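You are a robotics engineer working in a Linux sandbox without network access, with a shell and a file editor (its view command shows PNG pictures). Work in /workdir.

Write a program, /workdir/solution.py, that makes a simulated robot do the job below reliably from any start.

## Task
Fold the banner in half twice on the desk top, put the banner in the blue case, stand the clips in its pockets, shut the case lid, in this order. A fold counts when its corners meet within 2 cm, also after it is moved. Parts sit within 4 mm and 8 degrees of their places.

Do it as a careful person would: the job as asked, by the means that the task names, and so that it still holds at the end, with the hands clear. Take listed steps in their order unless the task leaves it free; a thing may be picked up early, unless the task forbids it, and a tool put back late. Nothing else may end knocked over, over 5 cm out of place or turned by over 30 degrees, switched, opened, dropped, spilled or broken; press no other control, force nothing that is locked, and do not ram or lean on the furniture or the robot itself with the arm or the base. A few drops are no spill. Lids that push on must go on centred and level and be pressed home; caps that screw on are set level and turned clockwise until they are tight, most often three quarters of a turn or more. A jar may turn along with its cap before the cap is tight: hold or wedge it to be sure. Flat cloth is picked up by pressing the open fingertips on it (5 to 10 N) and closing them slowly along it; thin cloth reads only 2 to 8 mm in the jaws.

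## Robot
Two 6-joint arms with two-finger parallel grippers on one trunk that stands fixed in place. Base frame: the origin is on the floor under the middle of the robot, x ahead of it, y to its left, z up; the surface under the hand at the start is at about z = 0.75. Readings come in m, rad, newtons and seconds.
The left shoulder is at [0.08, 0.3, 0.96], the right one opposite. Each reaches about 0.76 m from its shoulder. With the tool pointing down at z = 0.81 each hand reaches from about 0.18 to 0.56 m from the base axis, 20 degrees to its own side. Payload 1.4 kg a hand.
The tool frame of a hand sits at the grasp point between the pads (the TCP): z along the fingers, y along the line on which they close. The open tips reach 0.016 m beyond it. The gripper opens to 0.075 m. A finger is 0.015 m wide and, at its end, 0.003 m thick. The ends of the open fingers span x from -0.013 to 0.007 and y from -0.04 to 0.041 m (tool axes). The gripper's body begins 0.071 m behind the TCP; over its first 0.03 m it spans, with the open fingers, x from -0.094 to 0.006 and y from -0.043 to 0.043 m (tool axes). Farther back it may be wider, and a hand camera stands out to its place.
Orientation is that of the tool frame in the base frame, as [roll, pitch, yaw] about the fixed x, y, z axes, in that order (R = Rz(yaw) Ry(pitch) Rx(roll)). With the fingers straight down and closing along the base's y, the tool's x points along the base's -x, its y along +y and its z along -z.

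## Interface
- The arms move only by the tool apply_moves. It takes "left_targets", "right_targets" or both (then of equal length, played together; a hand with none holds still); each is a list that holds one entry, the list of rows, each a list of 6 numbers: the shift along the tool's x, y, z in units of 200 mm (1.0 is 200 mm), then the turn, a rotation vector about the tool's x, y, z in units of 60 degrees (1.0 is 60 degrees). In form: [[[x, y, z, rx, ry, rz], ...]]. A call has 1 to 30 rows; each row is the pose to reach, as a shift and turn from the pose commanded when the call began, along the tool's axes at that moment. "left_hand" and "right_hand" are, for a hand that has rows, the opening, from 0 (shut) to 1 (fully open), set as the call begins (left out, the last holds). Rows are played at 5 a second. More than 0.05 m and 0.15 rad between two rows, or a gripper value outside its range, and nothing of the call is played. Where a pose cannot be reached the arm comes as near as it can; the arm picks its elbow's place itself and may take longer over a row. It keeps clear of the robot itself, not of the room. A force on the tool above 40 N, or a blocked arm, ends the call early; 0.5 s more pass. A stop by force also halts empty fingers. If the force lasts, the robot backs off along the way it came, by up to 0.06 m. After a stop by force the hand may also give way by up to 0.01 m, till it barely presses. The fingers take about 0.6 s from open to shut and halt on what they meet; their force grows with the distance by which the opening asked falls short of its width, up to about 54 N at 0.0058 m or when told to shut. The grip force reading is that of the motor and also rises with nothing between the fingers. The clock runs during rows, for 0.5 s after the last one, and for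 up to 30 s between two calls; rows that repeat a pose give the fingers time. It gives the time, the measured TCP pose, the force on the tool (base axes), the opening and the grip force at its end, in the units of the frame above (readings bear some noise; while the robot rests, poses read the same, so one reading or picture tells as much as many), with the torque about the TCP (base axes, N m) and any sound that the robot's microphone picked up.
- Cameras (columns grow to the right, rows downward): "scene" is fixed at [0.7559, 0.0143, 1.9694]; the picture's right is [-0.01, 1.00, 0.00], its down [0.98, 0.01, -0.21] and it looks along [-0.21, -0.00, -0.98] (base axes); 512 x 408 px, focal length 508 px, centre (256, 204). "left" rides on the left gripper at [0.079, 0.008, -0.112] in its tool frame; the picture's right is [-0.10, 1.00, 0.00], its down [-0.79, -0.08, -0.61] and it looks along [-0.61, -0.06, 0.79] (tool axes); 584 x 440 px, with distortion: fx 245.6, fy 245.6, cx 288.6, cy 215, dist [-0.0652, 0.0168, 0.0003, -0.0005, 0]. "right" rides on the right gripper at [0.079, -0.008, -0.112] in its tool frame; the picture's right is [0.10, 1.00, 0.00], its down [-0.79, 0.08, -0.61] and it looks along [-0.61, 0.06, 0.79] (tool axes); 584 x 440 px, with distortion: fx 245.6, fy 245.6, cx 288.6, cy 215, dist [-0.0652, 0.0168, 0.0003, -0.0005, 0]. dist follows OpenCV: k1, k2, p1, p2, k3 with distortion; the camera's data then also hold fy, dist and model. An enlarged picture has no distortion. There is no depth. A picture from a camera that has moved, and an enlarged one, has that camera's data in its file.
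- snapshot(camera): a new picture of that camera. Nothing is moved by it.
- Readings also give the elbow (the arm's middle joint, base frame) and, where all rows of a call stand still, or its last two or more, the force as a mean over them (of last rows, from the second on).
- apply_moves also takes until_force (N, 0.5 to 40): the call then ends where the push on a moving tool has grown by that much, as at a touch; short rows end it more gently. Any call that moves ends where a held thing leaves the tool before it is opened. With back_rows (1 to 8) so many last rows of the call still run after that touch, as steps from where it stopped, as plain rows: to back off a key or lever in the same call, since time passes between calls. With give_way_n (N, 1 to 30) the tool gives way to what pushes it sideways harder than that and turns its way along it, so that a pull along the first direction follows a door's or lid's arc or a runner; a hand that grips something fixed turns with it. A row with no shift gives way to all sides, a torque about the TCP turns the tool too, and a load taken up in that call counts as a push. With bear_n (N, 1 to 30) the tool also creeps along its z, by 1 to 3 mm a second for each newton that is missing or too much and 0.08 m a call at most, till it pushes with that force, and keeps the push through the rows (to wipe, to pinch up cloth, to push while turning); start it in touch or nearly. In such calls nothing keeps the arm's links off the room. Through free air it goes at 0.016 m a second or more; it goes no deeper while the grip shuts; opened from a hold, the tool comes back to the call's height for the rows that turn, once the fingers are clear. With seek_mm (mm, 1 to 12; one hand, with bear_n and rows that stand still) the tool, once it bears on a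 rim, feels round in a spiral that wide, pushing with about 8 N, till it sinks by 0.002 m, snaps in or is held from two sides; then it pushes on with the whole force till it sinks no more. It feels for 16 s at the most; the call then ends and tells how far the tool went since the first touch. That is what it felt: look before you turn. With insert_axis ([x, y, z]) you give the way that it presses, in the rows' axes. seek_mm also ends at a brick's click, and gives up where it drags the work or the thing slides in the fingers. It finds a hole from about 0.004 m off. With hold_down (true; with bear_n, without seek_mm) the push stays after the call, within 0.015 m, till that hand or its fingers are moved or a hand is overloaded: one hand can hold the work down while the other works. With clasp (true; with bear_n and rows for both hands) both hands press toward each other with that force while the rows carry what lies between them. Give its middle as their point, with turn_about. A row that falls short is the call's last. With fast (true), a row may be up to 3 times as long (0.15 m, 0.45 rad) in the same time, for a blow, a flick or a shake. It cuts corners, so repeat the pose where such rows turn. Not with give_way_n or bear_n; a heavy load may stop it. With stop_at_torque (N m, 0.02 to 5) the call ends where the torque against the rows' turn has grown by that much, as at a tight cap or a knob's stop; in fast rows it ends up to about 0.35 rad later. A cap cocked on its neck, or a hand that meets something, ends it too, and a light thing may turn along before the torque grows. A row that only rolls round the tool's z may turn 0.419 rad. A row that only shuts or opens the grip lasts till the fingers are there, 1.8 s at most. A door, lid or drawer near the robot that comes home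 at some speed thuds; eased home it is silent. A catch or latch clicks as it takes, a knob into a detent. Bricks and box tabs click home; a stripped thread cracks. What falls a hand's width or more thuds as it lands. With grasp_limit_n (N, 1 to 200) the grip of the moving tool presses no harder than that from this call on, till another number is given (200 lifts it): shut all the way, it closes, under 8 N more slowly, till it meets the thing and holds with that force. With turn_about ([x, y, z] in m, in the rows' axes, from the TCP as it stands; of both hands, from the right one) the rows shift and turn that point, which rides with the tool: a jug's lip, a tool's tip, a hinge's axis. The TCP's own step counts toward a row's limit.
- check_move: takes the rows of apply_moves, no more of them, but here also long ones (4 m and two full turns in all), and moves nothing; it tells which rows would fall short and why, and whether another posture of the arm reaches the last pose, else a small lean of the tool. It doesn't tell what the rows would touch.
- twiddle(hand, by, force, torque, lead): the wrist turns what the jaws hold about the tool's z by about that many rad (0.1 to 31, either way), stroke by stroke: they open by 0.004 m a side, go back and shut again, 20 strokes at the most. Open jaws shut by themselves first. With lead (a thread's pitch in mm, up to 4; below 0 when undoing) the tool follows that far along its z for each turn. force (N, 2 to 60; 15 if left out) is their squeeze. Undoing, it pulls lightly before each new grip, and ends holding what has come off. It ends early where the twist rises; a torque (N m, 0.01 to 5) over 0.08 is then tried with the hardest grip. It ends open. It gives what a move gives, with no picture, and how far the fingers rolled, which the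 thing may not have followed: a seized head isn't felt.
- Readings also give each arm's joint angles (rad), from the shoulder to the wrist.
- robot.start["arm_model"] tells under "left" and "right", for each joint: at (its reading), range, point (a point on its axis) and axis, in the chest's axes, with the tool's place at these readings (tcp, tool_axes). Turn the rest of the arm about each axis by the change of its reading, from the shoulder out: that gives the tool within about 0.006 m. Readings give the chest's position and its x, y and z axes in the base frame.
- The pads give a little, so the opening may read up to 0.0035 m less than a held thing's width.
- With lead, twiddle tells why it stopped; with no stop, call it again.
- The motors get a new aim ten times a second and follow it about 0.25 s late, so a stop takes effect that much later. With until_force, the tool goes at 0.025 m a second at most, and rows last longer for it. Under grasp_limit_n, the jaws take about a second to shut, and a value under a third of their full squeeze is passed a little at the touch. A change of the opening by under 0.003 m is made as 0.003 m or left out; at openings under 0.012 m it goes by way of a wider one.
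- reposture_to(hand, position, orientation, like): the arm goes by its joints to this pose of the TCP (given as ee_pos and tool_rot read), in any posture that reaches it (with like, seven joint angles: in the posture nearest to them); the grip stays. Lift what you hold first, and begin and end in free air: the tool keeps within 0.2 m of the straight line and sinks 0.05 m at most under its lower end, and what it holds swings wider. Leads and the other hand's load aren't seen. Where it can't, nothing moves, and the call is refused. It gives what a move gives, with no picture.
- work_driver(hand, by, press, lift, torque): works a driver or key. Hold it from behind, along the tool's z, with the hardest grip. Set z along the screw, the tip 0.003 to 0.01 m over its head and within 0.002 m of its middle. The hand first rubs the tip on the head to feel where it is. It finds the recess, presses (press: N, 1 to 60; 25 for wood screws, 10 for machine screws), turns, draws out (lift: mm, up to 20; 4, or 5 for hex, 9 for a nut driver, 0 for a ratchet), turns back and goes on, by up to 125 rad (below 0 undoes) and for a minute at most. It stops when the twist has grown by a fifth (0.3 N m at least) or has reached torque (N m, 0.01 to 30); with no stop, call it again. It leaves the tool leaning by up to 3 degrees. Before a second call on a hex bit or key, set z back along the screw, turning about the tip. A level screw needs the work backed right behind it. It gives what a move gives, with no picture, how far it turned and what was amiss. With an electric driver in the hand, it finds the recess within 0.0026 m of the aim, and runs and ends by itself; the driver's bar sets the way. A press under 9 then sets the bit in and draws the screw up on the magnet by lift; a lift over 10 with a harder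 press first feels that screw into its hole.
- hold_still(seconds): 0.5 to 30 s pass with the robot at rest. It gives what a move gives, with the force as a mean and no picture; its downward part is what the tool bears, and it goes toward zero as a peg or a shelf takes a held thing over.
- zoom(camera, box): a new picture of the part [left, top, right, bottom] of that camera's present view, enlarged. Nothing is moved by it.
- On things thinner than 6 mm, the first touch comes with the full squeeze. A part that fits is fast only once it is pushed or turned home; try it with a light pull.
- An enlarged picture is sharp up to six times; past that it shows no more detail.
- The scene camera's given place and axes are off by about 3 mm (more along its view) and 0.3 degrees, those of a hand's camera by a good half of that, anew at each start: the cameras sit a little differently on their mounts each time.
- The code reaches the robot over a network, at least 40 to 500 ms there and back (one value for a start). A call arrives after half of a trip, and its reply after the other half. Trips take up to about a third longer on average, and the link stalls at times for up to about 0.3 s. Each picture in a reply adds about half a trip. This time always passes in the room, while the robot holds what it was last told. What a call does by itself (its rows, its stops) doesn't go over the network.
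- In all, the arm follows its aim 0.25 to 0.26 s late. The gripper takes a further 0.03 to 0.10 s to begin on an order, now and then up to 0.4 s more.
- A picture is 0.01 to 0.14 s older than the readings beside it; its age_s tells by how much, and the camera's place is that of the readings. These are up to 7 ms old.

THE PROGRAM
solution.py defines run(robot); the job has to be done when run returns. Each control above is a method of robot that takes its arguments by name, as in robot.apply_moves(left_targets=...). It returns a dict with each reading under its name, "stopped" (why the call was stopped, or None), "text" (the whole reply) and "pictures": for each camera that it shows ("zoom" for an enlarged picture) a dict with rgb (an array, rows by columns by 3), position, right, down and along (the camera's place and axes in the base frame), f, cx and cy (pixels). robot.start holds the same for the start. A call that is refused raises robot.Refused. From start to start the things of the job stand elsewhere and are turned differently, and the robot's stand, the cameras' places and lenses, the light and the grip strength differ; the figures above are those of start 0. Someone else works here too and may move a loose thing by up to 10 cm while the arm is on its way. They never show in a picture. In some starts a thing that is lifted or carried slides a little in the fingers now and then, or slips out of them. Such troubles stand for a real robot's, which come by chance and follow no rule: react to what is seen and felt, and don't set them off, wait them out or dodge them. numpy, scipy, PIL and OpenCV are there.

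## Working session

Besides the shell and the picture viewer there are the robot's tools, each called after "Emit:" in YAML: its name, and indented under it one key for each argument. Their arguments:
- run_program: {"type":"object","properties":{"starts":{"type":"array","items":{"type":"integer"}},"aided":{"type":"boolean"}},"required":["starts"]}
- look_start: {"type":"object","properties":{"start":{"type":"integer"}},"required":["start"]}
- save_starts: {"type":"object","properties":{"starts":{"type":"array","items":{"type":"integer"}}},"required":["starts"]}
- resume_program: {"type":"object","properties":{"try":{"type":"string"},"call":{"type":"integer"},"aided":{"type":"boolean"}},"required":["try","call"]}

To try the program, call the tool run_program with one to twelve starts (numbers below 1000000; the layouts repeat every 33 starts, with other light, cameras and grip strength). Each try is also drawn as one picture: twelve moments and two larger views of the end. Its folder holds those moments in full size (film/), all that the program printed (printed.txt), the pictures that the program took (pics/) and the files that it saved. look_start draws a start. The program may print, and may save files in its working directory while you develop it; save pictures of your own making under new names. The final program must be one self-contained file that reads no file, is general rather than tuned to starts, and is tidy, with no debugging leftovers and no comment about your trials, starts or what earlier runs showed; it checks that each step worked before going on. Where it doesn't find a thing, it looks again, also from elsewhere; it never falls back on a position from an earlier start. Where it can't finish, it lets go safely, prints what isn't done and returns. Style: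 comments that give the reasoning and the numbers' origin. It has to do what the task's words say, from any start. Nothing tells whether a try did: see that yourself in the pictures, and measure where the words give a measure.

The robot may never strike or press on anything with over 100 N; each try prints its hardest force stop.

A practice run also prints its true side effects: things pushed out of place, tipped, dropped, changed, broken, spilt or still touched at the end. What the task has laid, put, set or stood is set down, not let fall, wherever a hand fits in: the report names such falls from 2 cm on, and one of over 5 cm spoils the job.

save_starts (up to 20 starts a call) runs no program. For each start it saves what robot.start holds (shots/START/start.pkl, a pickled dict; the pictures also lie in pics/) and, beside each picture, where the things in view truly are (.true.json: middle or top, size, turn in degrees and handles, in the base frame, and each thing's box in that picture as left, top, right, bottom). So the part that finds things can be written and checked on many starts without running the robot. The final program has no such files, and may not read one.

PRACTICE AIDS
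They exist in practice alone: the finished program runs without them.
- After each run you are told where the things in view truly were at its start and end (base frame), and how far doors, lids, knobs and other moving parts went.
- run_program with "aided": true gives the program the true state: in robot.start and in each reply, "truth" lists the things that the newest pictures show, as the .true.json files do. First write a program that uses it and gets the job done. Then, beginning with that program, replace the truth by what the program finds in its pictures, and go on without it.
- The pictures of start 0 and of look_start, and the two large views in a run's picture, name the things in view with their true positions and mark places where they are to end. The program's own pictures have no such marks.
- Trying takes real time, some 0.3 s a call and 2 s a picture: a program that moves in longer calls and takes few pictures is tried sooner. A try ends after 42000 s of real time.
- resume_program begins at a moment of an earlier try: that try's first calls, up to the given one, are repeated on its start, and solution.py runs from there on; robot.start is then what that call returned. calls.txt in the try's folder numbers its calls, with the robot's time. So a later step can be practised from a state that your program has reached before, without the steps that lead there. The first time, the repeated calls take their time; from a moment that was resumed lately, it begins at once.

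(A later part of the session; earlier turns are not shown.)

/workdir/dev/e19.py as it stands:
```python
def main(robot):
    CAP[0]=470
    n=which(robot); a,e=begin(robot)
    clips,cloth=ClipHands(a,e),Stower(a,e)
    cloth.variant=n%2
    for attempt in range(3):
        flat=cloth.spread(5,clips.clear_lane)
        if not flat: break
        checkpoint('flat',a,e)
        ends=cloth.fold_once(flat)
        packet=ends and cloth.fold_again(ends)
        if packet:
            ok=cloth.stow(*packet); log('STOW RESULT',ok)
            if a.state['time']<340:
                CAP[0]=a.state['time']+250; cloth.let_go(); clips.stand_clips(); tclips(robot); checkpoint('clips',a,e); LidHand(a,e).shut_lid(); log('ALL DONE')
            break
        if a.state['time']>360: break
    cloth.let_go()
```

```bash
cd /workdir; wc -l src/*.py dev/dbg.py dev/e19.py; cat src/10_motion.py src/48_crew.py
```

```text
   393 src/10_motion.py
   109 src/20_pictures.py
   132 src/25_fitting.py
    71 src/27_models.py
   139 src/30_bannerview.py
    62 src/35_clipview.py
   170 src/40_eyes.py
    91 src/45_calibration.py
    98 src/48_crew.py
   315 src/50_cloth.py
   189 src/55_spread.py
   133 src/60_fold.py
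    62 src/65_stow.py
   266 src/70_clips.py
   106 src/80_lid.py
   164 dev/dbg.py
    18 dev/e19.py
  2518 total
import re
from copy import copy
from functools import lru_cache
from itertools import chain, islice, product

import numpy as np
import cv2
from scipy import ndimage
from scipy.optimize import least_squares
from scipy.spatial.transform import Rotation

# ---------------------------------------------------------------------------------------------
# Geometry of the arms
# ---------------------------------------------------------------------------------------------

HANDS = ("left", "right")
SIDE = {"left": 1.0, "right": -1.0}
OTHER = {"left": "right", "right": "left"}
DESK_Z = 0.75
TIP = 0.016  # the fingertips reach this far beyond the TCP
FULL_GAP = 0.075
ROW_TIME, LONGEST_ROW = 0.2, 0.11
UP = np.array([0.0, 0.0, 1.0])
POINTING_DOWN = np.diag([-1.0, 1.0, -1.0])

# Link sizes and joint ranges, read off robot.start["arm_model"].
ARM_ROOT = {hand: np.array([0.06, 0.3 * SIDE[hand]]) for hand in HANDS}
SHOULDER_OUT, SHOULDER_Z = 0.02, 0.96
UPPER_ARM, FOREARM, WRIST_LINK, ELBOW_ZERO = 0.264, 0.2523, 0.074, 0.240
WRIST_TO_TCP = np.array([0.0437, 0.0, 0.1664])
JOINT_LOW = np.array([-2.58, -1.536, 0.30, -1.536, -1.536, -2.059])
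JOINT_HIGH = np.array([2.58, 2.059, 3.054, 1.536, 1.536, 2.059])
# Where there is a choice the elbow is kept bent: stretched, its friction can read as a force of 40 N on the tool.
ELBOW_BENT = 0.58
MOST_TWIST = 1.92  # of the hand's yaw from the arm's own direction: the last joint's range, less a margin
# Friction stops each joint short of its command; this is four fifths of that angle, so as not to overshoot.
JOINT_DRAG = np.radians([0.25, 1.0, 0.8, 0.6, 0.35, 0.6])
# Spheres (x, y, z, radius in the tool's axes) round wrist, gripper, fingers and camera, sized from pictures.
HAND_SPHERES = np.array([[-0.044, 0, -0.166, 0.045], [-0.044, 0, -0.115, 0.052], [-0.04, 0.035, -0.07, 0.035],
                         [-0.04, -0.035, -0.07, 0.035], [-0.02, 0.035, -0.03, 0.022], [-0.02, -0.035, -0.03, 0.022],
                         [-0.003, 0.025, 0.004, 0.012], [-0.003, -0.025, 0.004, 0.012], [0.035, 0, -0.125, 0.022],
                         [0.079, 0, -0.112, 0.025]])
# The robot refuses poses that it reckons too near to itself; these margins cover how its reckoning differs from the spheres.
ARM_ROOM, TRUNK_ROOM = 0.02, 0.015


class Trouble(Exception):
    """A step failed in a way that the program cannot mend."""


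def unit(v):
    return np.asarray(v, float) / (np.linalg.norm(v) + 1e-12)


def norm(v):
    return float(np.linalg.norm(v))


def wrap(angle, period=2 * np.pi):
    return (angle + period / 2) % period - period / 2


def bearing(v):
    return float(np.arctan2(v[1], v[0]))


def heading(angle):
    return np.array([np.cos(angle), np.sin(angle)])


def across(v):
    """The plane vector v turned a quarter turn to the left."""
    return np.array([-v[1], v[0]])


def at(xy, height):
    """The point this high above the desk."""
    return np.array([xy[0], xy[1], DESK_Z + height])


def turn(rotvec):
    return cv2.Rodrigues(np.asarray(rotvec, float))[0]


def yawed(yaw):
    return turn(UP * yaw)


def turn_between(a, b):
    """Rotation vector, in base axes, that takes orientation a to b."""
    return Rotation.from_matrix(b @ a.T).as_rotvec()


def tool(yaw, tilt=0.0, toward=None):
    """Fingers down, closing across the direction yaw, then swung out by tilt toward a bearing."""
    toward = yaw if toward is None else toward
    axis = np.array([np.sin(toward), -np.cos(toward), 0.0])
    return turn(axis * tilt) @ turn(UP * yaw) @ POINTING_DOWN


def outward(hand, point):
    """The bearing of a point as seen from the arm's first joint."""
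    return bearing(np.asarray(point)[:2] - ARM_ROOT[hand])


def joints_for(hand, position, axes):
    """Inverse kinematics: the six joint angles, and by how far (m) the pose is beyond the stretched arm."""
    wrist = position - axes @ WRIST_TO_TCP
    swing = outward(hand, wrist)
    local = turn(-UP * swing) @ axes
    sideways = np.arcsin(np.clip(local[1, 2], -1, 1))
    pitch = np.arctan2(local[0, 2], local[2, 2]) % (2 * np.pi)
    roll = bearing(((turn([0, pitch, 0]) @ turn([-sideways, 0, 0])).T @ local)[:, 0])
    out = norm(wrist[:2] - ARM_ROOT[hand]) - SHOULDER_OUT - WRIST_LINK * np.sin(pitch)
    up = wrist[2] - SHOULDER_Z - WRIST_LINK * np.cos(pitch)
    span = np.hypot(out, up)
    bend = np.arccos(np.clip((span**2 - UPPER_ARM**2 - FOREARM**2) / (2 * UPPER_ARM * FOREARM), -1, 1))
    shoulder = np.arctan2(out, up) - np.arctan2(FOREARM * np.sin(bend), UPPER_ARM + FOREARM * np.cos(bend))
    elbow = bend + ELBOW_ZERO
    joints = np.array([swing, shoulder, elbow, wrap(pitch - shoulder - elbow), sideways, roll])
    return joints, max(0.0, span - UPPER_ARM - FOREARM)


def pose_for(hand, joints):
    """Forward kinematics."""
    swing, shoulder, elbow, wrist, sideways, roll = joints
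    slopes = np.array([shoulder, shoulder + elbow - ELBOW_ZERO, shoulder + elbow + wrist])
    links = np.array([UPPER_ARM, FOREARM, WRIST_LINK])
    centre = np.append(ARM_ROOT[hand] + heading(swing) * (SHOULDER_OUT + links @ np.sin(slopes)),
                       SHOULDER_Z + links @ np.cos(slopes))
    axes = turn(UP * swing) @ turn([0, slopes[2], 0]) @ turn([-sideways, 0, 0]) @ turn(UP * roll)
    return centre + axes @ WRIST_TO_TCP, axes


def jacobian(hand, joints):
    """Shift and turn of the tool (rows) for each joint (columns)."""
    position, axes = pose_for(hand, joints)
    nudged = [pose_for(hand, joints + 1e-5 * step) for step in np.eye(6)]
    return np.array([np.append(p - position, turn_between(axes, r)) for p, r in nudged]).T / 1e-5


def joint_room(hand, position, axes, elbow=ELBOW_BENT):
    """How far (rad) the joint nearest to a limit stays from it at this pose; below 0 if out of reach."""
    joints, beyond = joints_for(hand, position, axes)
    return float(min(*(joints - JOINT_LOW), *(JOINT_HIGH - joints), joints[2] - elbow)) - 10 * beyond


def blend(a, b, share):
    return a[0] + (b[0] - a[0]) * share, turn(turn_between(a[1], b[1]) * share) @ a[1]


def stride(a, b):
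    """The distance between two poses; as in a row's limits, 3 rad count as a metre."""
    return max(norm(b[0] - a[0]), norm(turn_between(a[1], b[1])) / 3)


def within_reach(hand, pose):
    """The pose, with the fingers swung outward as far as it takes to keep the joints off their limits."""
    point, axes = pose
    pivot = np.append(-across(heading(outward(hand, point))), 0)
    best, most = pose, -np.inf
    for tilt in np.arange(0, 1.2, 0.03):
        leaning = turn(pivot * tilt) @ axes
        room = joint_room(hand, point, leaning, elbow=0)
        if room > 0.05:
            return point, leaning
        if room > most + 0.01:
            best, most = (point, leaning), room
    return best


def swung(hand, a, b, share):
    """A pose between a and b on an arc round the arm's root, on which no joint turns the long way round."""
    polar = [np.array([outward(hand, p), norm(p[:2] - ARM_ROOT[hand]), p[2]]) for p, _ in (a, b)]
    swing, radius, z = polar[0] + share * (polar[1] - polar[0])
    joints = [joints_for(hand, *pose)[0] for pose in (a, b)]
    axes = pose_for(hand, joints[0] + share * (joints[1] - joints[0]))[1]
    return np.append(ARM_ROOT[hand] + radius * heading(swing), z), axes


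def arm_spheres(hand, pose):
    """Middles and radii of spheres that hold the arm from the middle of the upper arm on."""
    point, axes = pose
    swing, shoulder, elbow, wrist = joints_for(hand, point, axes)[0][:4]

    def along(slope):
        return np.append(np.sin(slope) * heading(swing), np.cos(slope))

    joint = np.append(ARM_ROOT[hand] + SHOULDER_OUT * heading(swing), SHOULDER_Z) + UPPER_ARM * along(shoulder)
    forearm = joint + np.outer(np.linspace(0, FOREARM, 5), along(shoulder + elbow - ELBOW_ZERO))
    motor = point - axes @ WRIST_TO_TCP + 0.055 * along(shoulder + elbow + wrist - np.pi / 2)
    middles = np.vstack([forearm, motor, point + HAND_SPHERES[:, :3] @ axes.T, joint - 0.1 * along(shoulder)])
    return middles, np.concatenate([[0.065] + [0.05] * 4, [0.042], HAND_SPHERES[:, 3], [0.045]])


def between_arms(poses):
    """How far the two arms stay from each other."""
    (left, left_radii), (right, right_radii) = (arm_spheres(hand, poses[hand]) for hand in HANDS)
    return float((np.linalg.norm(left[:, None] - right, axis=-1) - left_radii[:, None] - right_radii).min())


def off_trunk(hand, pose):
    """How far the hand stays from the beam that carries the arms, whose size is that which check_move keeps off."""
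    middles, radii = arm_spheres(hand, pose)
    return float((np.linalg.norm(np.maximum(np.abs(middles) - [0.166, 0.44, 0.871], 0), axis=1) - radii).min())


def off_desk(hand, pose):
    """How far the gripper's body and the camera stay above the desk."""
    middles, radii = arm_spheres(hand, pose)
    return float((middles[:, 2] - radii)[radii >= 0.025].min() - DESK_Z)


def yaw_of(axes):
    """The yaw that tool() was given, for a tool that leans by less than a quarter turn."""
    lean = np.cross(axes[:, 2], -UP)
    return bearing(turn(unit(lean) * np.arccos(np.clip(-axes[2, 2], -1, 1))) @ -axes[:, 0])


def upright(hand, point, yaw=None, room=0.15):
    """The pose at a point with the fingers as near to vertical as the reach allows."""
    point, out = np.array(point, float), outward(hand, point)
    yaw = out if yaw is None else out + np.clip(wrap(yaw - out), -1.8, 1.8)
    poses = [(point, tool(yaw, tilt, out)) for tilt in np.arange(0, 1.6, 0.04)]
    rooms = [min(joint_room(hand, *pose), room) for pose in poses]
    return poses[int(np.argmax(rooms))]


def fingertips(pose):
    return pose[0] + TIP * pose[1][:, 2]


def fingertips_at(hand, point, axes):
    """The pose with the fingertips at a point, its axes turned and swung outward no more than the joints require."""
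    out = outward(hand, point)
    twist = wrap(yaw_of(axes) - out)
    axes = yawed(np.clip(twist, -MOST_TWIST, MOST_TWIST) - twist) @ axes
    best, most = None, -np.inf
    for tilt in np.arange(0, 1.6, 0.04):
        leaning = turn(np.append(-across(heading(out)), 0) * tilt) @ axes
        pose = point - TIP * leaning[:, 2], leaning
        room = joint_room(hand, *pose)
        if room > 0.11:
            return pose
        if room > most + 0.01:
            best, most = pose, room
    return best


def both_at(places, axes):
    """Poses for both hands' fingertips at these places, leaning apart as far as the arms need room."""
    pivot = np.append(across(unit((places["left"] - places["right"])[:2])), 0)
    best, most = None, -np.inf
    for lean in np.arange(0, 0.71, 0.1):
        poses = {hand: fingertips_at(hand, places[hand], turn(pivot * lean * SIDE[hand]) @ axes[hand]) for hand in HANDS}
        room = between_arms(poses)
        if room > ARM_ROOM:
            return poses
        if room > most:
            best, most = poses, room
    return best


class Arms:
    """Moves the hands to true poses in the base frame, making up for the joints' zero errors and friction."""

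    def __init__(self, robot):
        self.robot = robot
        self.state = robot.start
        self.zero_error = {hand: np.zeros(6) for hand in HANDS}
        self.sent, self.aim, self.lead = {}, {}, {}
        self.clicks, self.adrift = 0, set()
        for hand in HANDS:
            self.take_reading_as_aim(hand)

    def reading(self, hand):
        axes = Rotation.from_euler("xyz", self.state[hand + "_tool_rot"]).as_matrix()
        return np.array(self.state[hand + "_ee_pos"]), axes

    def joints(self, hand):
        return joints_for(hand, *self.reading(hand))[0] + self.zero_error[hand]

    def pose(self, hand):
        return pose_for(hand, self.joints(hand))

    def gap(self, hand):
        return self.state[hand + "_finger_gap"]

    def set_zero_error(self, hand, zero_error):
        self.aim[hand] = pose_for(hand, joints_for(hand, *self.aim[hand])[0] + zero_error - self.zero_error[hand])
        self.zero_error[hand] = zero_error

    def take_reading_as_aim(self, hand):
        self.sent[hand], self.aim[hand], self.lead[hand] = self.reading(hand), self.pose(hand), np.zeros(6)

    def regain(self, hand):
        """Rows count from the commanded pose, which is unknown after a row fell short: this sets it anew, in free air."""
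        if hand in self.adrift:
            point, axes = self.sent[hand]
            self.state = self.robot.reposture_to(hand=hand, position=point.tolist(), like=list(self.state[hand + "_joint angles"]),
                                                 orientation=Rotation.from_matrix(axes).as_euler("xyz").tolist())
            self.adrift.remove(hand)

    def _commands(self, hand, poses):
        """The poses to ask for: each joint's command leads by its drag in the direction in which it moves."""
        commands, before = [], joints_for(hand, *self.aim[hand])[0]
        for pose in poses:
            joints, lead = joints_for(hand, *pose)[0], self.lead[hand]
            self.lead[hand] = np.clip(lead + 3 * (joints - before), np.minimum(lead, -JOINT_DRAG), np.maximum(lead, JOINT_DRAG))
            commands.append(pose_for(hand, np.clip(joints + self.lead[hand] - self.zero_error[hand], JOINT_LOW, JOINT_HIGH)))
            before = joints
        return commands

    def _play(self, rows, gaps=None, **options):
        """One call of apply_moves. Returns why it ended early, if it did."""
        commands = {hand: self._commands(hand, poses) for hand, poses in rows.items()}
        for hand, poses in commands.items():
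            origin, axes = self.sent[hand]
            options[hand + "_targets"] = [[
                (axes.T @ (p - origin) / 0.2).tolist() + (axes.T @ turn_between(axes, r) / (np.pi / 3)).tolist()
                for p, r in poses]]
            if max(map(stride, [self.sent[hand]] + poses, poses)) > 0.049:
                options["fast"] = True
        for hand, gap in (gaps or {}).items():
            options[hand + "_hand"] = float(np.clip(gap / FULL_GAP, 0, 1))
        self.state = self.robot.apply_moves(**options)
        self.clicks += "click" in self.state["text"]
        stopped = self.state["stopped"]
        if "out of reach" in self.state["text"]:
            stopped = "a row fell short"
            self.adrift |= set(rows)
        for hand, poses in rows.items():
            if stopped:
                self.take_reading_as_aim(hand)
            else:
                self.sent[hand], self.aim[hand] = commands[hand][-1], poses[-1]
        return stopped

    def follow(self, paths, speed=0.2, gaps=None, wait=0, **options):
        """Move the hands in step through their waypoints; speed is in m/s, or a list with one for each leg."""
        legs = len(next(iter(paths.values())))
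        rows = {hand: [] for hand in paths}
        for leg, pace in enumerate(np.broadcast_to(speed, legs)):
            ends = {hand: (path[leg - 1] if leg else self.aim[hand], path[leg]) for hand, path in paths.items()}
            count = max(1, int(np.ceil(max(stride(*pair) for pair in ends.values()) / (ROW_TIME * pace))))
            shares = np.arange(1, count + 1) / count
            if leg == legs - 1 and pace > 0.15:
                shares = np.insert(shares, -1, 1 - 0.25 / count)  # a gentle stop, as the wrist trails
            for hand, pair in ends.items():
                rows[hand] += [within_reach(hand, blend(*pair, share)) for share in shares]
        return self.play(rows, gaps, wait, **options)

    def play(self, rows, gaps=None, wait=0, despite=("arm was blocked",), **options):
        """Any number of rows; a hand that has fewer waits for the other.

        A stop for one of the reasons in despite, which a sticking joint can also set off, is passed over once.
        """
        count = max(map(len, rows.values())) + wait
        steps = {hand: [self.aim[hand]] for hand in rows}
        for index in range(count):
            ends = {hand: (steps[hand][-1], poses[min(index, len(poses) - 1)]) for hand, poses in rows.items()}
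            parts = 1 + int(max(stride(*pair) for pair in ends.values()) / LONGEST_ROW)
            for hand, pair in ends.items():
                steps[hand] += [blend(*pair, part / parts) for part in range(1, parts + 1)]
        for first in range(1, len(next(iter(steps.values()))), 30):
            stopped = self._play({hand: poses[first:first + 30] for hand, poses in steps.items()}, gaps, **options)
            row = re.search(r"in row (\d+)", stopped or "")
            if row and any(reason in stopped for reason in despite):
                rest = {hand: poses[min(first + int(row[1]), len(poses)) - 1:] for hand, poses in steps.items()}
                return self.play(rest, gaps, despite=(), **options)
            if stopped:
                return stopped
        return None

    def go(self, hand, *waypoints, gap=None, **options):
        return self.follow({hand: list(waypoints)}, gaps=None if gap is None else {hand: gap}, **options)

    def grip(self, gaps, **options):
        return self.play({hand: [self.aim[hand]] for hand in gaps}, gaps, **options)

    def settle(self, hands, tolerance=0.001, tries=4):
        """Nudge the joints' commands till the hands, which must be free of contact, rest at their aims."""
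        for _ in range(tries):
            off = [hand for hand in hands if stride(self.pose(hand), self.aim[hand]) > tolerance]
            if not off:
                return
            for hand in off:
                miss = joints_for(hand, *self.aim[hand])[0] - self.joints(hand)
                way = np.sign(miss)
                # A joint sticks till its command is a whole drag ahead; what it already has of that counts.
                lead = way * np.maximum(way * (self.lead[hand] + miss), 0.8 * JOINT_DRAG)
                self.lead[hand] = np.where(np.abs(miss) > 0.001, lead, self.lead[hand])
            self.play({hand: [self.aim[hand]] for hand in off})
# ---------------------------------------------------------------------------------------------
# Getting about
# ---------------------------------------------------------------------------------------------

TRAVEL_HEIGHT = 0.14  # of the TCP, clear of the case's walls, the clips and the crumpled banner


def raised(pose, by):
    return pose[0] + UP * by, pose[1]


class Crew:
    """Arms and eyes together: what every step of the job builds on."""

    def __init__(self, arms, eyes):
        self.arms, self.eyes = arms, eyes

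    @property
    def case(self):
        return self.eyes.case

    @property
    def edge(self):
        """The desk's near edge, which the case stands a little way behind."""
        return self.eyes.first_case.place[0] - 0.175

    def route(self, hand, goal, height, pace):
        """Rows to a goal: up, round and down, drawn back toward the robot as far as the open lid requires."""
        start = self.arms.aim[hand]

        def aloft(pose, back):
            point = np.append(pose[0][:2], max(pose[0][2], DESK_Z + height))
            if back == 0:
                return within_reach(hand, (point, pose[1]))
            out = point[:2] - ARM_ROOT[hand]
            point[:2] -= unit(out) * np.clip(norm(out) - 0.28, 0, back)
            return upright(hand, point, yaw_of(pose[1]))

        def leg(a, b, speed, between=blend):
            count = int(np.ceil(stride(a, b) / (ROW_TIME * min(speed, pace)) - 0.01))
            return [within_reach(hand, between(a, b, step / count)) for step in range(1, count + 1)]

        best, most = None, -np.inf
        enough = min(0.035, *(self.case.clearance(hand, pose, walls=False) - 0.003 for pose in (start, goal)))
        for back in (0, 0.06, 0.12, 0.2, 0.3):
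            corners = [start, aloft(start, 0), aloft(start, back), aloft(goal, back), aloft(goal, 0), goal]
            # The arm trails its rows and so cuts corners, which matters most on the way up and down.
            rows = leg(*corners[0:2], 0.22) + leg(*corners[1:3], 0.3)
            rows += leg(*corners[2:4], 0.42, lambda a, b, share: swung(hand, a, b, share))
            rows += leg(*corners[3:5], 0.3) + leg(*corners[4:6], 0.18) + [within_reach(hand, goal)]
            room = min(self.case.clearance(hand, pose, walls=False) for pose in rows)
            if room > most:
                best, most = rows, room
            if room >= enough:
                break
        if most < 0.015: log('TIGHT ROUTE', hand, round(most, 3), round(enough, 3))
        return best

    def travel(self, goals, gaps=None, height=TRAVEL_HEIGHT, wait=0, pace=0.5):
        rows = {hand: self.route(hand, goal, height, pace) for hand, goal in goals.items()}
        return self.arms.play(self.in_turn(rows) if len(rows) == 2 else rows, gaps, wait)

    def in_turn(self, rows):
        """Both hands' rows, with one hand setting off later if the arms would otherwise meet on the way."""
        def room(rows):
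            count = max(map(len, rows.values()))
            return min(between_arms({hand: poses[min(k, len(poses) - 1)] for hand, poses in rows.items()}) for k in range(count))

        orders = [{**rows, hand: [self.arms.aim[hand]] * delay + rows[hand]} for delay in (0, 3, 6, 12, 24) for hand in HANDS]
        return max(orders, key=lambda order: round(min(room(order), ARM_ROOM + 0.01), 2))

    def park(self, hands=HANDS):
        """Draw the hands back; should that be stopped, they go one by one."""
        for group in [hands] + [[hand] for hand in 2 * tuple(hands)]:
            away = {hand: PARKED[hand] for hand in group if stride(self.arms.aim[hand], PARKED[hand]) > 0.01}
            if away:
                self.travel(away)
        for hand in hands:
            if stride(self.arms.aim[hand], PARKED[hand]) > 0.01:
                raise Trouble(f"the {hand} arm is blocked")
            self.arms.regain(hand)

    def other_views(self):
        """Pictures of the desk from the hands, for what the scene camera doesn't show. They start and end parked."""
        for hand, ys in (("left", (0.55, 0.25)), ("right", (-0.4, -0.1))):
            for y in ys:
                self.arms.go(hand, looking_pose(hand, at([0.25, y], 0.28), at([0.48, y], 0)), speed=0.3, wait=1)
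                camera = self.eyes.from_hand(hand)
                self.arms.go(hand, PARKED[hand], speed=0.3)
                yield camera

    def locate_case(self):
        """Find the case: where it was, else anywhere, else with the hands' cameras."""
        eyes = self.eyes
        if self.case and eyes.check_case(self.case):
            return
        if not (eyes.find_case(eyes.scene()) or any(map(eyes.find_case, self.other_views()))):
            raise Trouble("the open case is not to be seen")
```

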